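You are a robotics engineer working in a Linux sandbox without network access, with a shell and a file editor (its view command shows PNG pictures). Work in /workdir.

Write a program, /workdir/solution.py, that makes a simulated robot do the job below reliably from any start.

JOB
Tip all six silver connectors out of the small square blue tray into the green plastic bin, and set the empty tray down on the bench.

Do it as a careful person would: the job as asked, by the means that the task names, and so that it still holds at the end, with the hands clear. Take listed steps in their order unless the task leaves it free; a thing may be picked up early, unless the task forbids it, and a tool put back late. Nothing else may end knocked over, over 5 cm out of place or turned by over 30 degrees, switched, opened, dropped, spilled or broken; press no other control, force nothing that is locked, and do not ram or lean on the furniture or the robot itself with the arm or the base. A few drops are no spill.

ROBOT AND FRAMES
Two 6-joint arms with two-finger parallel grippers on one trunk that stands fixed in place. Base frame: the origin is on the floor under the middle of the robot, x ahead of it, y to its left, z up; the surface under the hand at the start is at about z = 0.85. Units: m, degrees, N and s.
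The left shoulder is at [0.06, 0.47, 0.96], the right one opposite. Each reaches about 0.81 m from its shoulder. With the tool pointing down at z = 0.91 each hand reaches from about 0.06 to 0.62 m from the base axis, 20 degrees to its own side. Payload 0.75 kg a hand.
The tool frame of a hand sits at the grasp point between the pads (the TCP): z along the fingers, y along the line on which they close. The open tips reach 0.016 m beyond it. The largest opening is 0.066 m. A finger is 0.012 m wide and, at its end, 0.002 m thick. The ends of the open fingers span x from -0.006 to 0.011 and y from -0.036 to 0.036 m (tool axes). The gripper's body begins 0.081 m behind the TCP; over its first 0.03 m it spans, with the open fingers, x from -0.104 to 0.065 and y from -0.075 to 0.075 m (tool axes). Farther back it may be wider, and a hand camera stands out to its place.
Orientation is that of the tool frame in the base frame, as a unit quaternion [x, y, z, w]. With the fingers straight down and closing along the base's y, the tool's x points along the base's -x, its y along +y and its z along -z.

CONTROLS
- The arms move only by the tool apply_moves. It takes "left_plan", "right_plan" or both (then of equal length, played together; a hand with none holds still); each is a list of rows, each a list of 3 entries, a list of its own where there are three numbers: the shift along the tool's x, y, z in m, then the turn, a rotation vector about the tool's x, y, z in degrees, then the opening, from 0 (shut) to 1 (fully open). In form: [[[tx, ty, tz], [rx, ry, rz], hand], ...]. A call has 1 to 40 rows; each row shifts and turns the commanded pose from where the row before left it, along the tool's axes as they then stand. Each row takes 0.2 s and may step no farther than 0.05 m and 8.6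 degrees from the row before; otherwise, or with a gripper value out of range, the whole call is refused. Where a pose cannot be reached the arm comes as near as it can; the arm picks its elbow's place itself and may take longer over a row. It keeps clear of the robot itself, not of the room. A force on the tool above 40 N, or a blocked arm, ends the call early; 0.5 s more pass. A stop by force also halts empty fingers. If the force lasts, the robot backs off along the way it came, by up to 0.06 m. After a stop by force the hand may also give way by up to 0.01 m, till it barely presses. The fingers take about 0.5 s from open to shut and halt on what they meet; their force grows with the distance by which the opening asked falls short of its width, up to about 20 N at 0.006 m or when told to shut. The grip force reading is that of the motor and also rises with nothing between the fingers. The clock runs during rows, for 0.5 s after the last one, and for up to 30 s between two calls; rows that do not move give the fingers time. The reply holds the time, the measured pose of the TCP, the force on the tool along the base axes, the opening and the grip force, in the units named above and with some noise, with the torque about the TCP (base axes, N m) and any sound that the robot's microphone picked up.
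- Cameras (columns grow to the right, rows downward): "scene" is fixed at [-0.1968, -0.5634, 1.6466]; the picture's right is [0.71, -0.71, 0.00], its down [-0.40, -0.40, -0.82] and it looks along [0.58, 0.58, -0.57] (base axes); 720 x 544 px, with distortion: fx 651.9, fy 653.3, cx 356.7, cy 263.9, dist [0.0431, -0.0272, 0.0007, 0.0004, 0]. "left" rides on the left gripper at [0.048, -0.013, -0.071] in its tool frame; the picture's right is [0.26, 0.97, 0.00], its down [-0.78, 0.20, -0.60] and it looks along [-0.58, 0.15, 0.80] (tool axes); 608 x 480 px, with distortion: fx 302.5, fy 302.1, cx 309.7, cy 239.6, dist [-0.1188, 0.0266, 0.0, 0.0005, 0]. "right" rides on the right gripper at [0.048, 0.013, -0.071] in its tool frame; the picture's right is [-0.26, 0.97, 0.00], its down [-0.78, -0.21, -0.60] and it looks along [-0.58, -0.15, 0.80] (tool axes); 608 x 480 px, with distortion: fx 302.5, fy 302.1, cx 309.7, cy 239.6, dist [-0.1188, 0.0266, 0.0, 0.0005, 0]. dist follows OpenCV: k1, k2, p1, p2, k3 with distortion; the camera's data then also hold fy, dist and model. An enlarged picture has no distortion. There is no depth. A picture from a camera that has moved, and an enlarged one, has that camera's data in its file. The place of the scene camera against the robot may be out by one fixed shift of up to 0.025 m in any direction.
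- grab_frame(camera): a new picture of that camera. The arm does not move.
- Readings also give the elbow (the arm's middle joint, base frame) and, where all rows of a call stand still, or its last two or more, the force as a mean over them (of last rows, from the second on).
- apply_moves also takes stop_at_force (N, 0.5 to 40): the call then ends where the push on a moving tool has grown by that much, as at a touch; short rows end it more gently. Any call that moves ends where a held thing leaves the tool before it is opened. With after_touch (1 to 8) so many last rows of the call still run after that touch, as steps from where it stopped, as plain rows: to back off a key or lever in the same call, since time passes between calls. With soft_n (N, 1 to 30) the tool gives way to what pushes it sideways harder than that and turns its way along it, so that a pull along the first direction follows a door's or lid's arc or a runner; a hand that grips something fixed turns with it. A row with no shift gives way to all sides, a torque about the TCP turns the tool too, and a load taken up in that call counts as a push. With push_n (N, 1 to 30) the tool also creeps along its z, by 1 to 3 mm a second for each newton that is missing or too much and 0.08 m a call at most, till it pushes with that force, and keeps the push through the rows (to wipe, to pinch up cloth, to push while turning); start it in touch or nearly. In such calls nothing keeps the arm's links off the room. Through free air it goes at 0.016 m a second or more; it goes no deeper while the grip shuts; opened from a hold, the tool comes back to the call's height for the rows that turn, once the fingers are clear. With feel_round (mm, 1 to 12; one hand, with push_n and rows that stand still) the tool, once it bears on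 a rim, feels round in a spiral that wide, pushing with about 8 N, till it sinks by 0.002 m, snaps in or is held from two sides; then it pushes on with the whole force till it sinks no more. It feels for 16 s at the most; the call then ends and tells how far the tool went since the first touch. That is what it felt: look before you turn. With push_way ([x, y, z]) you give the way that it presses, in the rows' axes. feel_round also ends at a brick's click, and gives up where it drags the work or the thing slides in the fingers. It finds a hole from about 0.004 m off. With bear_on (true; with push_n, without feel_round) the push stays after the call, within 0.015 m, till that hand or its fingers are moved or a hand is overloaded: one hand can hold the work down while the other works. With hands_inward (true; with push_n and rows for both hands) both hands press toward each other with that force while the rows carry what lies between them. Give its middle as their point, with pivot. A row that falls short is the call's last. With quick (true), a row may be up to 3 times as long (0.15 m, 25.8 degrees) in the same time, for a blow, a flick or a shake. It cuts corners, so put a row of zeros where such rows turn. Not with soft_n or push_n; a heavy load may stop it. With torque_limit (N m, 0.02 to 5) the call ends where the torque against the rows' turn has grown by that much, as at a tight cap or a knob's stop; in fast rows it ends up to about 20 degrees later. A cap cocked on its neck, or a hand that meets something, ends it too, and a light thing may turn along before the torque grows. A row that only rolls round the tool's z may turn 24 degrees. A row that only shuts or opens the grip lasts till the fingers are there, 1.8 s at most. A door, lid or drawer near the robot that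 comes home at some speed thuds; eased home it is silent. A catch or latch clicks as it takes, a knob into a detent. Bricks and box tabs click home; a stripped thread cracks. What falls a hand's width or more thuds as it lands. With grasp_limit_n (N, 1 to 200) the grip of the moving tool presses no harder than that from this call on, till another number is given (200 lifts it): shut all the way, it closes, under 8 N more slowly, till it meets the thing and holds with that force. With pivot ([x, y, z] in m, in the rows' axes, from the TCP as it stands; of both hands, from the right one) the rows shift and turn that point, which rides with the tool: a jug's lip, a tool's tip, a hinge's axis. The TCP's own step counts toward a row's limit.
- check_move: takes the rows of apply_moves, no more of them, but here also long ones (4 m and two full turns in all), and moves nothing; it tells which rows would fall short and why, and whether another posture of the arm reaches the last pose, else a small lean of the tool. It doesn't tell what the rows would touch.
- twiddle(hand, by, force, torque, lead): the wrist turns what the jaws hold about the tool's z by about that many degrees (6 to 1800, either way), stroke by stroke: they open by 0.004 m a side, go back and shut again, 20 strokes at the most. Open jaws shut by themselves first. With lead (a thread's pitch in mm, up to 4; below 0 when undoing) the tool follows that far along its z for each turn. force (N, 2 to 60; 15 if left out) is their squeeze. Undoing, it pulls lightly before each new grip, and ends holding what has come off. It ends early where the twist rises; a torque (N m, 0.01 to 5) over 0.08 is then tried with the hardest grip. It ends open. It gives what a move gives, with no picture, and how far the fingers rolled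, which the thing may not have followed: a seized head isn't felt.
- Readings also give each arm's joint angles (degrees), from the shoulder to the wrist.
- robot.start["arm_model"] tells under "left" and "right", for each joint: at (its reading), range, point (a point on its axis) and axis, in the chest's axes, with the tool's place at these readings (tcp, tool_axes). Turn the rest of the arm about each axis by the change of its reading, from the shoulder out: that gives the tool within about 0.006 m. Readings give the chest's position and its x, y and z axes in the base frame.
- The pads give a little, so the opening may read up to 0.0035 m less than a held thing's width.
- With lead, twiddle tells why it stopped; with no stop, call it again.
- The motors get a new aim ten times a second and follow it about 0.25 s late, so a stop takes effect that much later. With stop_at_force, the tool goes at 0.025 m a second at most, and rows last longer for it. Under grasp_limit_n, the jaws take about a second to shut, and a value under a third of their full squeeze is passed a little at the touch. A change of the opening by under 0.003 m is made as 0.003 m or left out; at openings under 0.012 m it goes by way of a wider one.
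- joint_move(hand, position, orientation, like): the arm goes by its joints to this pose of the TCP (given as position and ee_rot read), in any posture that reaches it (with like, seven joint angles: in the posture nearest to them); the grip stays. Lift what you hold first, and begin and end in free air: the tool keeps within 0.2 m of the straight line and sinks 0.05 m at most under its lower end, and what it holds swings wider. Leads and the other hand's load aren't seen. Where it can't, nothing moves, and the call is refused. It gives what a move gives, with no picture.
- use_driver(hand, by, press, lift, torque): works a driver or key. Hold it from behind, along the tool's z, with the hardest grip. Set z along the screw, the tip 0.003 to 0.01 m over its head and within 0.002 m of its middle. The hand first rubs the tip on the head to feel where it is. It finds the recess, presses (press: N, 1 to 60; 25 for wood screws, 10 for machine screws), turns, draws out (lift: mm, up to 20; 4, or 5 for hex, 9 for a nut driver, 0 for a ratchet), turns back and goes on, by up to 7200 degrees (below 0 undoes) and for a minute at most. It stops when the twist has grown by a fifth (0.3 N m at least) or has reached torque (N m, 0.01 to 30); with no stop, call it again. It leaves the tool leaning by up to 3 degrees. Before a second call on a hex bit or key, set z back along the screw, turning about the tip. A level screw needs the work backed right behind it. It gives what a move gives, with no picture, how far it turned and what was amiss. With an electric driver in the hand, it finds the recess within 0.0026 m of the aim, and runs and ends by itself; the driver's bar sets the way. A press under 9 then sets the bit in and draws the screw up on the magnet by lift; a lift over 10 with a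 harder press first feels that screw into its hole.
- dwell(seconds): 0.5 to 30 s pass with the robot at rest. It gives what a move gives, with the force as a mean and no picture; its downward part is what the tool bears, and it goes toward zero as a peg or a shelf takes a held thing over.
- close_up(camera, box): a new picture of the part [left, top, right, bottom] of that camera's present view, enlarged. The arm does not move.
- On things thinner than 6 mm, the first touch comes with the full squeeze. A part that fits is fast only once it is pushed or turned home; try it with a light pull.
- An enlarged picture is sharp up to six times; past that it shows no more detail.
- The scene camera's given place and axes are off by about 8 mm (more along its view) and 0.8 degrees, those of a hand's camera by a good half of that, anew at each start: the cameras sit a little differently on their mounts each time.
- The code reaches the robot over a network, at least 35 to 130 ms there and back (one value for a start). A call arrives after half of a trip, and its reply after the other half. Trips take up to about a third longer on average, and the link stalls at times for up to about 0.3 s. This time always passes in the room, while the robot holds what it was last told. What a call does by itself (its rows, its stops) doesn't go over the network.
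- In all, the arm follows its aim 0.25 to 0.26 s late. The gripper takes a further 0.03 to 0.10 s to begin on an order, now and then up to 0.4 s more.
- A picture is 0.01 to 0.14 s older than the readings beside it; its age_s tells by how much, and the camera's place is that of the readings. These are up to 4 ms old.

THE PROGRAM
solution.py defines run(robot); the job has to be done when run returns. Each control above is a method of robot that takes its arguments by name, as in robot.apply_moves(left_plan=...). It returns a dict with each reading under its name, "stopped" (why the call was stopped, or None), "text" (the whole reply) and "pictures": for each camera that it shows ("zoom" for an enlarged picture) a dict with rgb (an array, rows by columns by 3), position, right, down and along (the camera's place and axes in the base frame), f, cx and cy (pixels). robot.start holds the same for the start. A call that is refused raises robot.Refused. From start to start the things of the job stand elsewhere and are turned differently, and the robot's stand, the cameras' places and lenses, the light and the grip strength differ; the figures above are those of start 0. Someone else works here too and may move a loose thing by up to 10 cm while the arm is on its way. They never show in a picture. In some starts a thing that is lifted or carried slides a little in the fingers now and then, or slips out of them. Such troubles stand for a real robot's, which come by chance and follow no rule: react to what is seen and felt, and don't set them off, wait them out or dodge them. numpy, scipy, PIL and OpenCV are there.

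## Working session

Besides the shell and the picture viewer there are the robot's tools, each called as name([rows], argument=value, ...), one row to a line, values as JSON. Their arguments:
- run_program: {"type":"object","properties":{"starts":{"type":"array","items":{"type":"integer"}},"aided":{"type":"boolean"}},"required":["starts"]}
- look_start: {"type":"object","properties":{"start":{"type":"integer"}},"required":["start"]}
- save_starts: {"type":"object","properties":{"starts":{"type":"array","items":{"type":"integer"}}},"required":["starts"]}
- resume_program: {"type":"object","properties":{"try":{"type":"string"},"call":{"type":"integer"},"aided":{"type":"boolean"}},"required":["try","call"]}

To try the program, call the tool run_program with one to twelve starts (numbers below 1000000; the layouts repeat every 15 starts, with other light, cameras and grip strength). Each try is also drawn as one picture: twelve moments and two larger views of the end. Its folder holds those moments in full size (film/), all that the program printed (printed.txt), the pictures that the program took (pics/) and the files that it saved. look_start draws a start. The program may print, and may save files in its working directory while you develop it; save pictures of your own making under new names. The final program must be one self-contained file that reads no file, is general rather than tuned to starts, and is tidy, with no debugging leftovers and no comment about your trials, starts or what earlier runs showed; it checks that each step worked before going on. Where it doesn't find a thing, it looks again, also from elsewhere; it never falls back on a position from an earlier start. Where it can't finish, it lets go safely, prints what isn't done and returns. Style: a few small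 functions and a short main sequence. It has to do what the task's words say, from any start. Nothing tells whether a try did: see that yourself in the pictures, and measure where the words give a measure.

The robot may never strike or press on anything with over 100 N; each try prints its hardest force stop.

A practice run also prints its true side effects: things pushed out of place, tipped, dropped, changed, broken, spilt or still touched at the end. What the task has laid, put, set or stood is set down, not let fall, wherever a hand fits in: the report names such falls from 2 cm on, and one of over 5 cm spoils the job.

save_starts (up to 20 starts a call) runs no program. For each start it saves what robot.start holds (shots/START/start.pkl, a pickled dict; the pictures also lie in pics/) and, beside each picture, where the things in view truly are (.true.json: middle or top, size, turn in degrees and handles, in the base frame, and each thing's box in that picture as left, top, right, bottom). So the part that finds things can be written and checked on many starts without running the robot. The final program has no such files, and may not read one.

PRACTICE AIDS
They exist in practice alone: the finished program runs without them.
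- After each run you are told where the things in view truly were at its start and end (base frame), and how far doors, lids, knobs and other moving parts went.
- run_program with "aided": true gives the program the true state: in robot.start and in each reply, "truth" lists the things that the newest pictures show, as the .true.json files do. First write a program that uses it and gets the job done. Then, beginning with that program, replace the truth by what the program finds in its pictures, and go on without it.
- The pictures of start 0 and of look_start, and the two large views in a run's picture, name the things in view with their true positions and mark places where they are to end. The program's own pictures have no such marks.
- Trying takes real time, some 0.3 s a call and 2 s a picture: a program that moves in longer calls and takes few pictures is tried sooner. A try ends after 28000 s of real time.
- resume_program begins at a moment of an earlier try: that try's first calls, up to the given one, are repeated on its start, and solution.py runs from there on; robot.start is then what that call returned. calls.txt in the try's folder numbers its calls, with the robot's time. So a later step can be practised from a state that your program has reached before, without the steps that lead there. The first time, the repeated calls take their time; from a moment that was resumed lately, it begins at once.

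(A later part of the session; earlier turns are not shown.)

View /workdir/runs/010_start23/film.png

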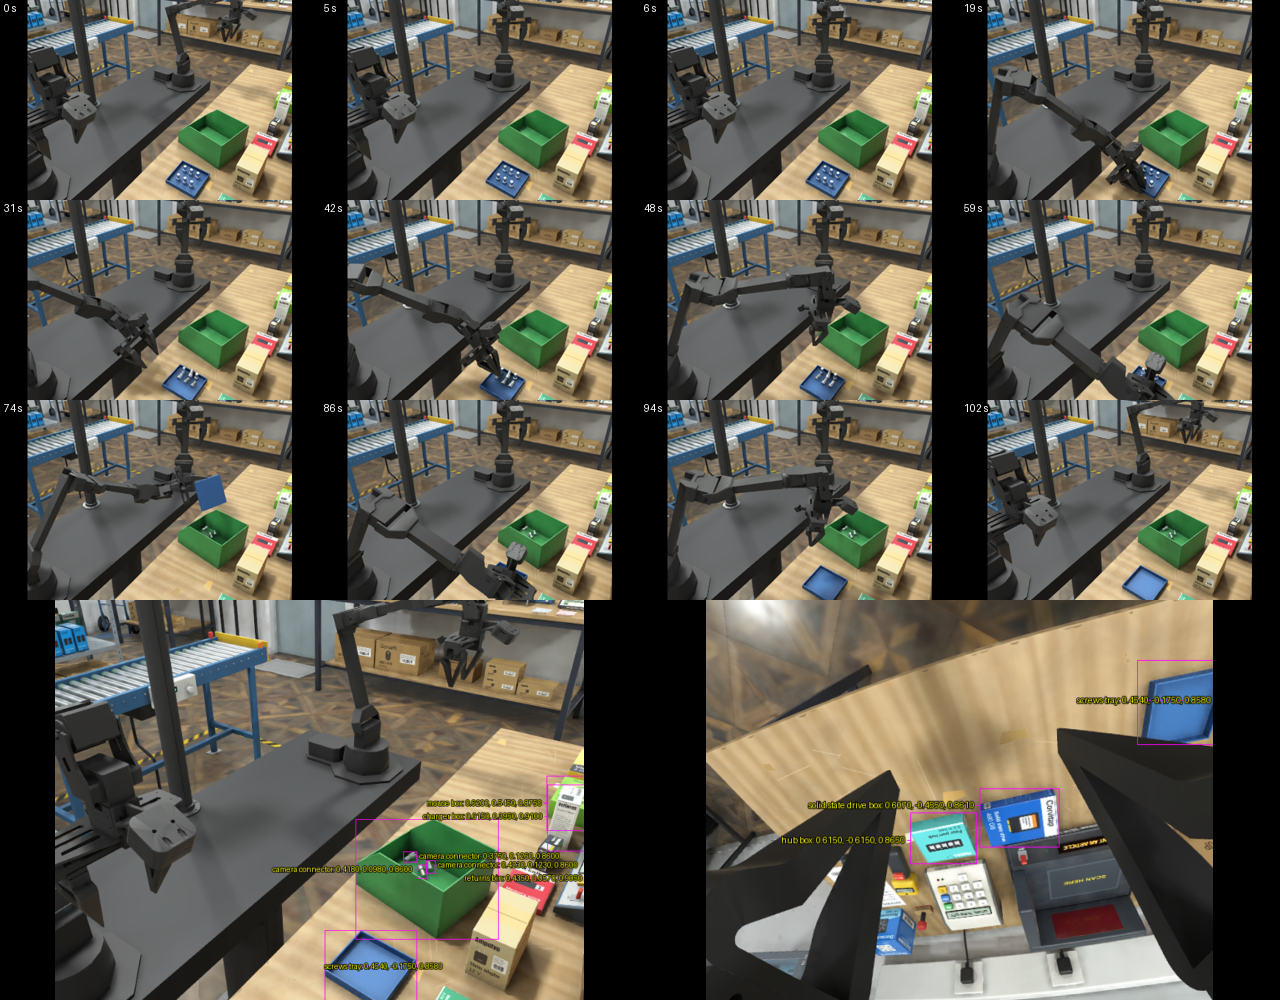

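```bash
cd /workdir; python dev/ev.py 010; for s in 22 24 26; do echo == $s; grep -v "see bin" runs/010_start$s/log.txt | grep -B6 -A8 "left the tool" | cut -c1-170; done
```

```text
010_start11 | C [-14.9, -55.4, 23.9] [ 2 -1 8] dy 0 o 0.002 held [-3.1 5.5] e 0.46 f 0.94 tip [ 8.4 -48.9 10.3] | Done; 
010_start18 | C [-13.7, -56.4, 22.7] [ 1 -2 5] dy 0 o 0.002 held [-1.1 0.9] e 0.64 f 0.96 tip [ 7. -54.8 4.7] | Done; 
010_start20 | C [-13.4, -55.7, 22.6] [3 0 8] dy 0 o 0.0022 held [-1.7 6.4] e 0.33 f 0.96 tip [ 7.6 -48.3 11.7] | Done; 
010_start21 | C [-14.4, -56.8, 22.4] [3 0 8] dy 0 o 0.0022 held [-4.1 5.3] e 0.42 f 0.88 tip [ 11. -50.4 6.8] | Done; 
010_start22 | C [-14.2, -56.5, 21.8] [3 0 8] dy 0 o 0.0023 STOP 19 21.7 r carry_to_bstopped in row 8 (right hand): the held thing left the tool; the comma | C [-13.6, -56., 23.3] [ 2 4 13] dy 0 o 0.0023 held [-5.1 -6.2] e 0.29 f 0.90 tip [ 0.1 -51.9 10.4] | Looking again: stopped in row 8 (right hand): the held thing left the tool; the commanded pose is now the measured one; Done; 
010_start23 | C [-13.9, -56.5, 23.2] [ 4 -2 9] dy 0 o 0.002 STOP 19 22.6 r carry_to_bstopped in row 7 (right hand): the held thing left the tool; the comma | C [-13.2, -57., 22.] [ 3 1 12] dy 0 o 0.002 STOP 34 42.3 r carry_to_bstopped in row 6 (right hand): the held thing left the tool; the comma | C [-14.3, -55.6, 22.3] [-1 -1 9] dy 0 o 0.002 held [-1.1 2. ] e 0.40 f 0.92 tip [ 5.5 -53.2 6.2] | Looking again: stopped in row 7 (right hand): the held thing left the tool; the commanded pose is now the measured one; Looking again: stopped in row 6 (right hand): the held thing left the tool; the commanded pose is now the measured one; Done; 
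010_start24 | C [-13.7, -54.4, 23.2] [ 0 -2 7] dy 0 o 0.0021 STOP 19 21.3 r carry_to_bstopped in row 8 (right hand): the held thing left the tool; the comma | C [-12.9, -53.9, 23.7] [ 1 1 11] dy 0 o 0.0021 STOP 34 38.5 r carry_to_bstopped in row 5 (right hand): the held thing left the tool; the comma | C [-13.4, -54.8, 21.8] [ 1 0 10] dy 0 o 0.0021 held [-3.5 0.7] e 0.37 f 0.88 tip [ 6.3 -52.4 10.3] | Looking again: stopped in row 8 (right hand): the held thing left the tool; the commanded pose is now the measured one; Looking again: stopped in row 5 (right hand): the held thing left the tool; the commanded pose is now the measured one; Looking again: the tray is no longer where it was; Done; 
010_start25 | C [-14.5, -54.1, 22.9] [ 1 -1 7] dy 0 o 0.0023 held [-4.5 4.1] e 0.48 f 0.93 tip [ 11.2 -49.8 7.6] | Done; 
010_start26 | C [-14.1, -56.1, 23.3] [ 2 -1 8] dy 0 o 0.002 STOP 19 21.8 r carry_to_bstopped in row 5 (right hand): the held thing left the tool; the comma | C [-13.6, -54.6, 23.7] [ 1 1 11] dy 0 o 0.002 held [-2. 5.5] e 0.39 f 0.90 tip [ 10.5 -49.4 14.5] | Looking again: stopped in row 5 (right hand): the held thing left the tool; the commanded pose is now the measured one; Done; 
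010_start27 | C [-12.3, -56.9, 23.9] [2 0 9] dy 0 o 0.0022 held [-3.6 3.4] e 0.44 f 0.93 tip [ 6.4 -49.1 9.5] | Done; 
== 22
     see tray [ 0.4527 -0.1517  0.8491] yaw -0.5 lean [-0. -0.] e 0.50 f 0.88 tip [-25.4 -56.2  31.4]
15 15.8 r pinch 2 [0.431, -0.2076, 0.8882] trail [-2 -2  0] o 0.0174 F [-8.4, -6.8, 4.6]   
16 PIC right pinch 
     see tray [ 0.4524 -0.1514  0.849 ] yaw -0.2 lean [ 0. -0.] e 0.53 f 0.88 tip [-14.2 -56.5  21.8]
17 17.7 r pinch 6 [0.4557, -0.2047, 0.8703] trail [3 0 8] o 0.0174 F [-8.3, -6.2, 9.6]   
18 19.1 r grip 3 [0.4562, -0.2045, 0.8704] trail [3 1 8] o 0.0023 F [-6.6, -3.6, 10.6]   
19 21.7 r carry_to_bin 9 [0.455, -0.2059, 0.9882] trail [ -1  -1 -47] o 0.0 F [0.6, -1.5, -0.4] stopped in row 8 (right hand): the held thing left the tool; the commanded
20 23.1 r grip 3 [0.4549, -0.2059, 0.9881] trail [0 0 0] o 0.018 F [-0.3, -2.3, -1.9]   
21 24.1 r find 2 [0.4558, -0.2045, 1.027] trail [  1   1 -13] o 0.018 F [1.8, 0.8, -8.0]   
22 26.8 r find 11 [0.4092, -0.1511, 1.0429] trail [0 0 3] o 0.0655 F [-17.5, -15.0, -10.0]   
23 PIC right find 
     see tray [ 0.4529 -0.1778  0.85  ] yaw 92.9 lean [-1.3  0.3] e 1.00 f 0.86 tip [ 22.5  50.8 179. ]
24 29.8 r pinch 10 [0.3562, -0.2378, 0.9402] trail [ 3  1 -1] o 0.0655 F [6.3, 7.4, -2.0]   
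25 PIC right pinch 
     see tray [ 0.4536 -0.1782  0.8501] yaw 3.1 lean [-0.5 -0.2] e 0.84 f 0.85 tip [-93.9 -54.1  73.1]
== 24
     see tray [ 0.3851 -0.0831  0.8491] yaw 5.3 lean [-0.  0.] e 0.41 f 0.87 tip [-27.  -53.6  30.8]
15 15.5 r pinch 2 [0.3699, -0.1409, 0.8892] trail [-2 -4 -1] o 0.0182 F [-7.3, -10.1, 3.8]   
16 PIC right pinch 
     see tray [ 0.3852 -0.0845  0.8488] yaw 5.3 lean [-0.  0.] e 0.38 f 0.85 tip [-13.7 -54.4  23.2]
17 17.4 r pinch 6 [0.392, -0.1379, 0.8697] trail [ 0 -2  7] o 0.0182 F [-7.5, -9.3, 9.7]   
18 18.8 r grip 3 [0.393, -0.1377, 0.8697] trail [ 1 -2  7] o 0.0021 F [-6.8, -6.9, 8.8]   
19 21.3 r carry_to_bin 9 [0.3918, -0.1391, 0.9826] trail [ -1  -1 -52] o 0.0 F [-1.1, -0.4, -0.5] stopped in row 8 (right hand): the held thing left the tool; the command
20 22.6 r grip 3 [0.3921, -0.1387, 0.9834] trail [0 0 1] o 0.0179 F [1.9, 2.5, 0.3]   
21 23.6 r find 2 [0.3923, -0.1383, 1.025] trail [  0   0 -15] o 0.0179 F [-1.1, -0.7, -9.6]   
22 26.3 r find 11 [0.3591, -0.0975, 1.0426] trail [-1  0  3] o 0.066 F [-17.7, -21.2, -12.2]   
23 PIC right find 
     see tray [ 0.3962 -0.1106  0.8474] yaw 93.8 lean [-0.2 -1.4] e 1.00 f 0.86 tip [  7.6  44.2 180.9]
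     see tray [ 0.5833 -0.3778  0.8494] yaw 0.7 lean [-0.2  0.3] e 0.57 f 0.43 tip [-227.9  274.8  178.7]
24 29.4 r pinch 11 [0.2989, -0.1708, 0.9431] trail [1 3 5] o 0.066 F [2.3, 3.1, 4.4]   
25 PIC right pinch 
--
     see tray [ 0.3797 -0.1037  0.8487] yaw 6.1 lean [-0.  0.] e 0.42 f 0.82 tip [-24.8 -54.9  31.8]
30 33.4 r pinch 2 [0.3654, -0.1606, 0.8895] trail [ 0 -1  3] o 0.0184 F [-6.7, -10.2, 3.5]   
31 PIC right pinch 
     see tray [ 0.3795 -0.1047  0.8485] yaw 6.3 lean [-0. -0.] e 0.48 f 0.82 tip [-12.9 -53.9  23.7]
32 35.2 r pinch 6 [0.3854, -0.1595, 0.8693] trail [ 1  1 11] o 0.0184 F [-7.8, -9.0, 8.7]   
33 36.6 r grip 3 [0.3861, -0.1588, 0.8692] trail [ 1  1 10] o 0.0021 F [-6.6, -5.5, 10.1]   
34 38.5 r carry_to_bin 9 [0.3837, -0.1608, 0.9371] trail [ -2  -2 -97] o 0.0 F [-0.2, -1.7, -1.2] stopped in row 5 (right hand): the held thing left the tool; the command
35 39.9 r grip 3 [0.3841, -0.1605, 0.9376] trail [0 0 0] o 0.0179 F [-2.3, -1.1, 0.0]   
36 41.0 r find 3 [0.3858, -0.157, 1.0271] trail [  2   3 -13] o 0.0179 F [-0.5, -2.0, -9.7]   
37 43.7 r find 10 [0.3557, -0.1172, 1.0426] trail [0 1 3] o 0.066 F [-15.7, -18.5, -10.7]   
38 PIC right find 
     see tray [ 0.3917 -0.1145  0.8476] yaw 93.9 lean [-0.  -1.4] e 1.00 f 0.86 tip [ -7.9  44.4 180.6]
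     see tray [ 0.5908 -0.3848  0.8487] yaw 0.6 lean [0.6 0.9] e 0.40 f 0.52 tip [-239.4  261.9  179.3]
39 46.8 r pinch 11 [0.4554, -0.2124, 0.9429] trail [1 1 4] o 0.066 F [-0.1, 1.1, 2.9]   
40 PIC right pinch 
== 26
     see tray [ 0.3872 -0.1409  0.8464] yaw 3.6 lean [-0.  0.] e 0.38 f 0.85 tip [-26.2 -54.2  30.9]
15 16.2 r pinch 2 [0.3695, -0.199, 0.8871] trail [-2 -5  1] o 0.0182 F [-8.4, -10.6, 4.2]   
16 PIC right pinch 
     see tray [ 0.3869 -0.1416  0.846 ] yaw 3.6 lean [-0.  0.] e 0.36 f 0.83 tip [-14.1 -56.1  23.3]
17 18.4 r pinch 6 [0.3936, -0.1932, 0.8665] trail [ 2 -1  8] o 0.0182 F [-6.8, -9.7, 10.2]   
18 19.6 r grip 3 [0.3945, -0.1927, 0.8665] trail [ 3 -1  8] o 0.002 F [-4.9, -6.5, 11.7]   
19 21.8 r carry_to_bin 9 [0.392, -0.1954, 0.9367] trail [ -2  -3 -95] o 0.0 F [-0.9, -0.3, 0.5] stopped in row 5 (right hand): the held thing left the tool; the commanded
20 23.2 r grip 3 [0.3919, -0.1957, 0.9369] trail [0 0 0] o 0.018 F [-0.8, -3.8, -1.4]   
21 24.4 r find 3 [0.3913, -0.1965, 1.0257] trail [ -1  -1 -14] o 0.018 F [0.6, -1.2, -9.2]   
22 27.0 r find 10 [0.356, -0.1476, 1.0423] trail [-1 -1  2] o 0.066 F [-16.5, -16.5, -9.4]   
23 PIC right find 
     see tray [ 0.3923 -0.1443  0.8485] yaw 94.1 lean [ 0.7 -1. ] e 1.00 f 0.89 tip [ -8.3  45.4 180.3]
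     see tray [ 0.5872 -0.4324  0.8486] yaw 90.6 lean [1.  1.5] e 0.40 f 0.54 tip [278.9 236.4 179.9]
24 30.3 r pinch 11 [0.2945, -0.2062, 0.946] trail [0 1 6] o 0.066 F [2.4, 3.0, 3.8]   
25 PIC right pinch 
```

```bash
cd /workdir; cat dev/mp.py; python dev/mp.py /tmp/m.png 3 500 runs/010_start26/p016.pkl runs/010_start26/p031.pkl runs/010_start26/p035.pkl runs/010_start20/p020.pkl runs/010_start18/p020.pkl runs/010_start22/p035.pkl; ls runs/010_start26 runs/010_start22 | tr '\n' ' '
```

```text
import sys,cv2,numpy as np,pickle
def mont(ims,labels,cols,w,out):
    h=int(w*480/608); o=[]
    for im,l in zip(ims,labels):
        im=cv2.resize(np.ascontiguousarray(im[...,::-1]),(w,h),interpolation=cv2.INTER_AREA); cv2.putText(im,l,(3,h-5),0,0.45,(0,255,255),1); o.append(im)
    while len(o)%cols: o.append(np.zeros_like(o[0]))
    cv2.imwrite(out,np.vstack([np.hstack(o[i:i+cols]) for i in range(0,len(o),cols)]))
if __name__=='__main__':
    fs=sys.argv[4:]
    mont([pickle.load(open(f,'rb'))[0]['rgb'] for f in fs],[f[5:-4] for f in fs],int(sys.argv[2]),int(sys.argv[3]),sys.argv[1])
runs/010_start22: calls.txt film film.png log.txt p001.pkl p003.pkl p005.pkl p006.pkl p008.pkl p010.pkl p012.pkl p014.pkl p016.pkl p023.pkl p025.pkl p027.pkl p029.pkl p031.pkl p035.pkl p036.pkl p038.pkl p043.pkl p049.pkl p051.pkl pics printed.txt solution.py  runs/010_start26: calls.txt film film.png log.txt p001.pkl p003.pkl p005.pkl p006.pkl p008.pkl p010.pkl p012.pkl p014.pkl p016.pkl p023.pkl p025.pkl p027.pkl p029.pkl p031.pkl p035.pkl p036.pkl p038.pkl p043.pkl p049.pkl p051.pkl pics printed.txt solution.py 
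```

View /tmp/m.png

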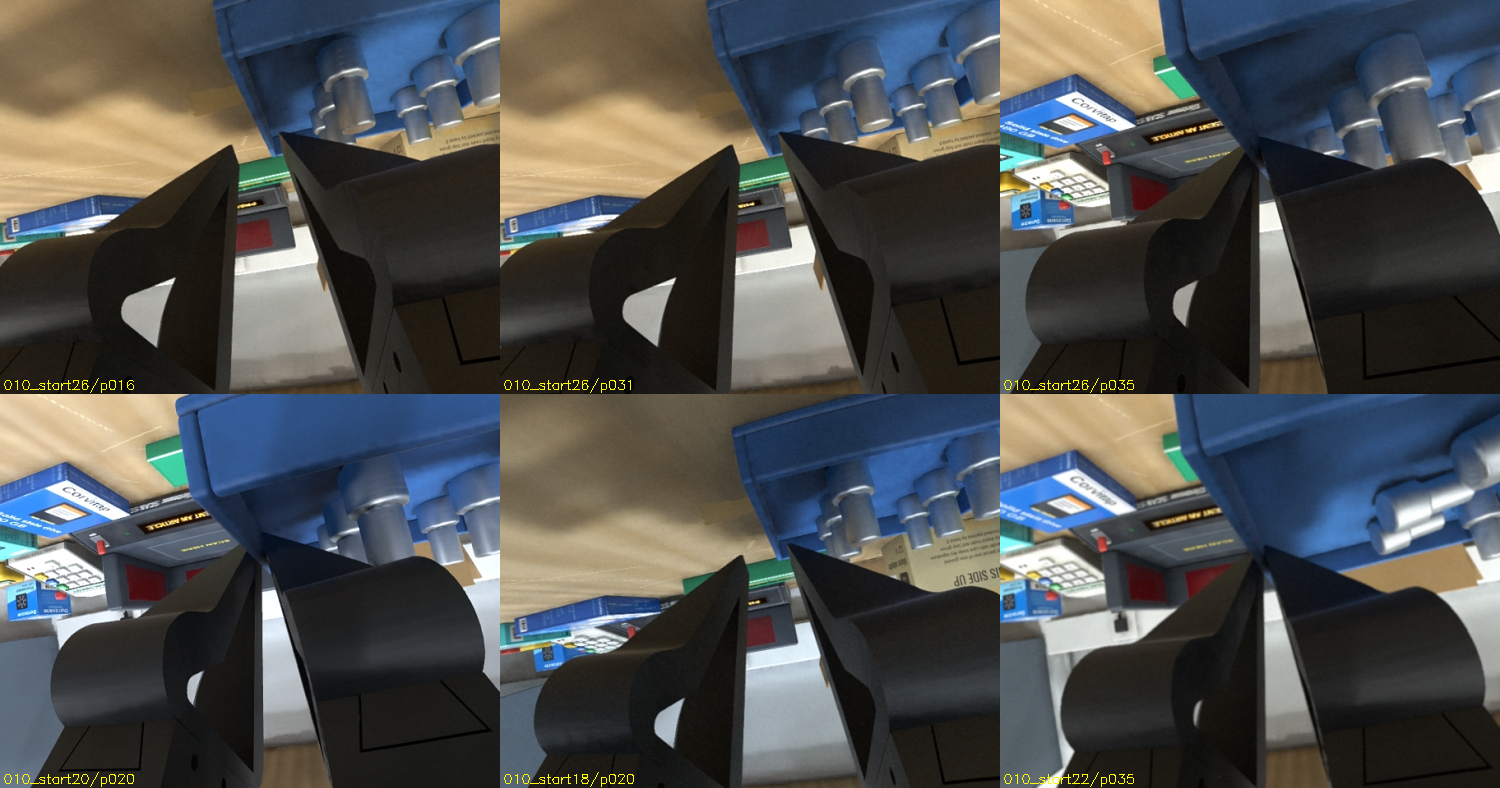

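```bash
cd /workdir; cp solution.py dev/solution_010.py; cat > solution.py <<'EOF'
import numpy as np, pickle
from scipy.spatial.transform import Rotation
def run(robot):
    r = robot.start
    def tr(z): return [(x['centre'], x['yaw'], x['tilt']) for x in z.get('truth', []) if x['name'] == 'screws tray']
    z = robot.grab_frame(camera='right'); pickle.dump((dict(z['pictures']['right']), z.get('truth')), open('p000.pkl','wb'))
    print(r['right_position'], r['right_opening'], r['right_grip_force'], tr(z))
    R = Rotation.from_quat(r['right_ee_rot']).as_matrix()
    for i in range(12):
        r = robot.apply_moves(right_plan=[[(R.T @ [0,0,0.015]).tolist(), [0,0,0], 0]])
        z = robot.grab_frame(camera='right'); pickle.dump((dict(z['pictures']['right']), z.get('truth')), open(f'p{i+1:03d}.pkl','wb'))
        print(r['time'], r['right_position'], r['right_opening'], r['right_grip_force'], tr(z), r['stopped'])
EOF
```

```text
(no output)
```

resume_program(try="010_start26", call=18, aided=true)

```text
start 26: the program ran to its end; ended at 32 s after 25 calls; force stops 0; side effects: none; picture: runs/011_start26/film.png
truly, at the start (base frame, m): screws tray middle [0.4, -0.15, 0.858], turned -180.0 degrees; returns bin middle [0.395, 0.073, 0.905], turned 88.0 degrees; camera connector middle [0.425, -0.128, 0.867], turned -180.0 degrees; camera connector middle [0.4, -0.128, 0.867], turned -180.0 degrees; camera connector middle [0.375, -0.128, 0.867], turned -180.0 degrees; camera connector middle [0.425, -0.172, 0.867], turned -180.0 degrees; camera connector middle [0.4, -0.172, 0.867], turned -180.0 degrees; camera connector middle [0.375, -0.172, 0.867], turned -180.0 degrees; charger box middle [0.565, 0.395, 0.91], turned -86.0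 degrees; solid state drive box middle [0.557, -0.455, 0.861], turned 0.0 degrees; mouse box middle [0.57, 0.545, 0.875], turned 0.0 degrees; hub box middle [0.565, -0.615, 0.865], turned -90.0 degrees; battery box middle [0.565, 0.285, 0.877], turned -96.0 degrees; scan station power switch middle [0.643, -0.465, 0.892], turned to 50.0 degrees (shut 0.0, open 50.0)
truly, at the end (base frame, m): screws tray middle [0.394, -0.152, 0.858], turned -179.0 degrees; returns bin middle [0.395, 0.073, 0.905], turned 88.0 degrees; camera connector middle [0.417, -0.129, 0.867], turned -179.0 degrees; camera connector middle [0.393, -0.129, 0.867], turned -179.0 degrees; camera connector middle [0.368, -0.13, 0.867], turned -176.0 degrees; camera connector middle [0.376, -0.169, 0.867], turned -165.0 degrees; memory box middle [0.55, -0.225, 0.859], turned -90.0 degrees; adapter box middle [0.565, -0.025, 0.899], turned 0.0 degrees; solid state drive box middle [0.557, -0.455, 0.861], turned 0.0 degrees; order carton first long flap middle [0.687, -0.04, 1.007], turned to 100.6 degrees (shut 0.0, open 105.0); scan station power switch middle [0.643, -0.465, 0.892], turned to 50.0 degrees (shut 0.0, open 50.0); order carton second end flap middle [0.78, -0.164, 1.001], turned to 109.5 degrees (shut 0.0, open 105.0); order carton middle [0.78, -0.04, 0.905], turned -90.0 degrees; memory stick box middle [0.558, 0.175, 0.858], turned 0.0 degrees; scan station middle [0.76, -0.355, 0.92], turned -90.0 degrees
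truly, parts that move: scan station power switch turns from 0 (shut) to 50 (open) degrees: 50 at the start, 50 to 50 on the way, 50 at the end; parcel scale power switch turns from 0 (shut) to 50 (open) degrees: 50 at the start, 50 to 50 on the way, 50 at the end; order carton first long flap turns from 0 (shut) to 105 (open) degrees: 100.6 at the start, 100.6 to 100.6 on the way, 100.6 at the end; order carton second end flap turns from 0 (shut) to 105 (open) degrees: 109.5 at the start, 109.5 to 109.5 on the way, 109.5 at the end
[0.3943, -0.1924, 0.8666] 0.002 31.3 [([0.4, -0.145, 0.858], -180.0, 0)]
20.6 [0.3922, -0.1951, 0.8673] 0.002 30.7 [([0.398, -0.148, 0.858], -180.0, 0)] None
21.5 [0.3891, -0.198, 0.8716] 0.002 31.1 [([0.394, -0.152, 0.861], -180.0, 2)] None
22.5 [0.3903, -0.1971, 0.8887] 0.0043 0.1 [([0.394, -0.152, 0.858], -179.0, 0)] None
23.7 [0.39, -0.1973, 0.8927] 0.0 23.2 [([0.394, -0.152, 0.858], -179.0, 0)] stopped in row 1 (right hand): the held thing left the tool; the commanded pose is now the measured one
24.7 [0.3878, -0.1996, 0.8948] 0.0 23.3 [([0.394, -0.152, 0.858], -179.0, 0)] None
25.6 [0.3882, -0.199, 0.9096] 0.0 22.7 [([0.394, -0.152, 0.858], -179.0, 0)] None
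26.6 [0.3888, -0.1982, 0.9248] 0.0 23.3 [([0.394, -0.152, 0.858], -179.0, 0)] None
27.6 [0.3893, -0.1976, 0.9397] 0.0 23.3 [([0.394, -0.152, 0.858], -179.0, 0)] None
28.5 [0.3904, -0.1957, 0.9549] 0.0 22.5 [([0.394, -0.152, 0.858], -179.0, 0)] None
29.5 [0.39, -0.1958, 0.9706] 0.0 22.5 [([0.394, -0.152, 0.858], -179.0, 0)] None
30.4 [0.3911, -0.1948, 0.9849] 0.0 22.9 [([0.394, -0.152, 0.858], -179.0, 0)] None
31.4 [0.3924, -0.1941, 0.9991] 0.0 23.4 [([0.394, -0.152, 0.858], -179.0, 0)] None
```

```bash
cd /workdir; cat dev/core.py dev/debug.py > solution.py
```

```text
(no output)
```

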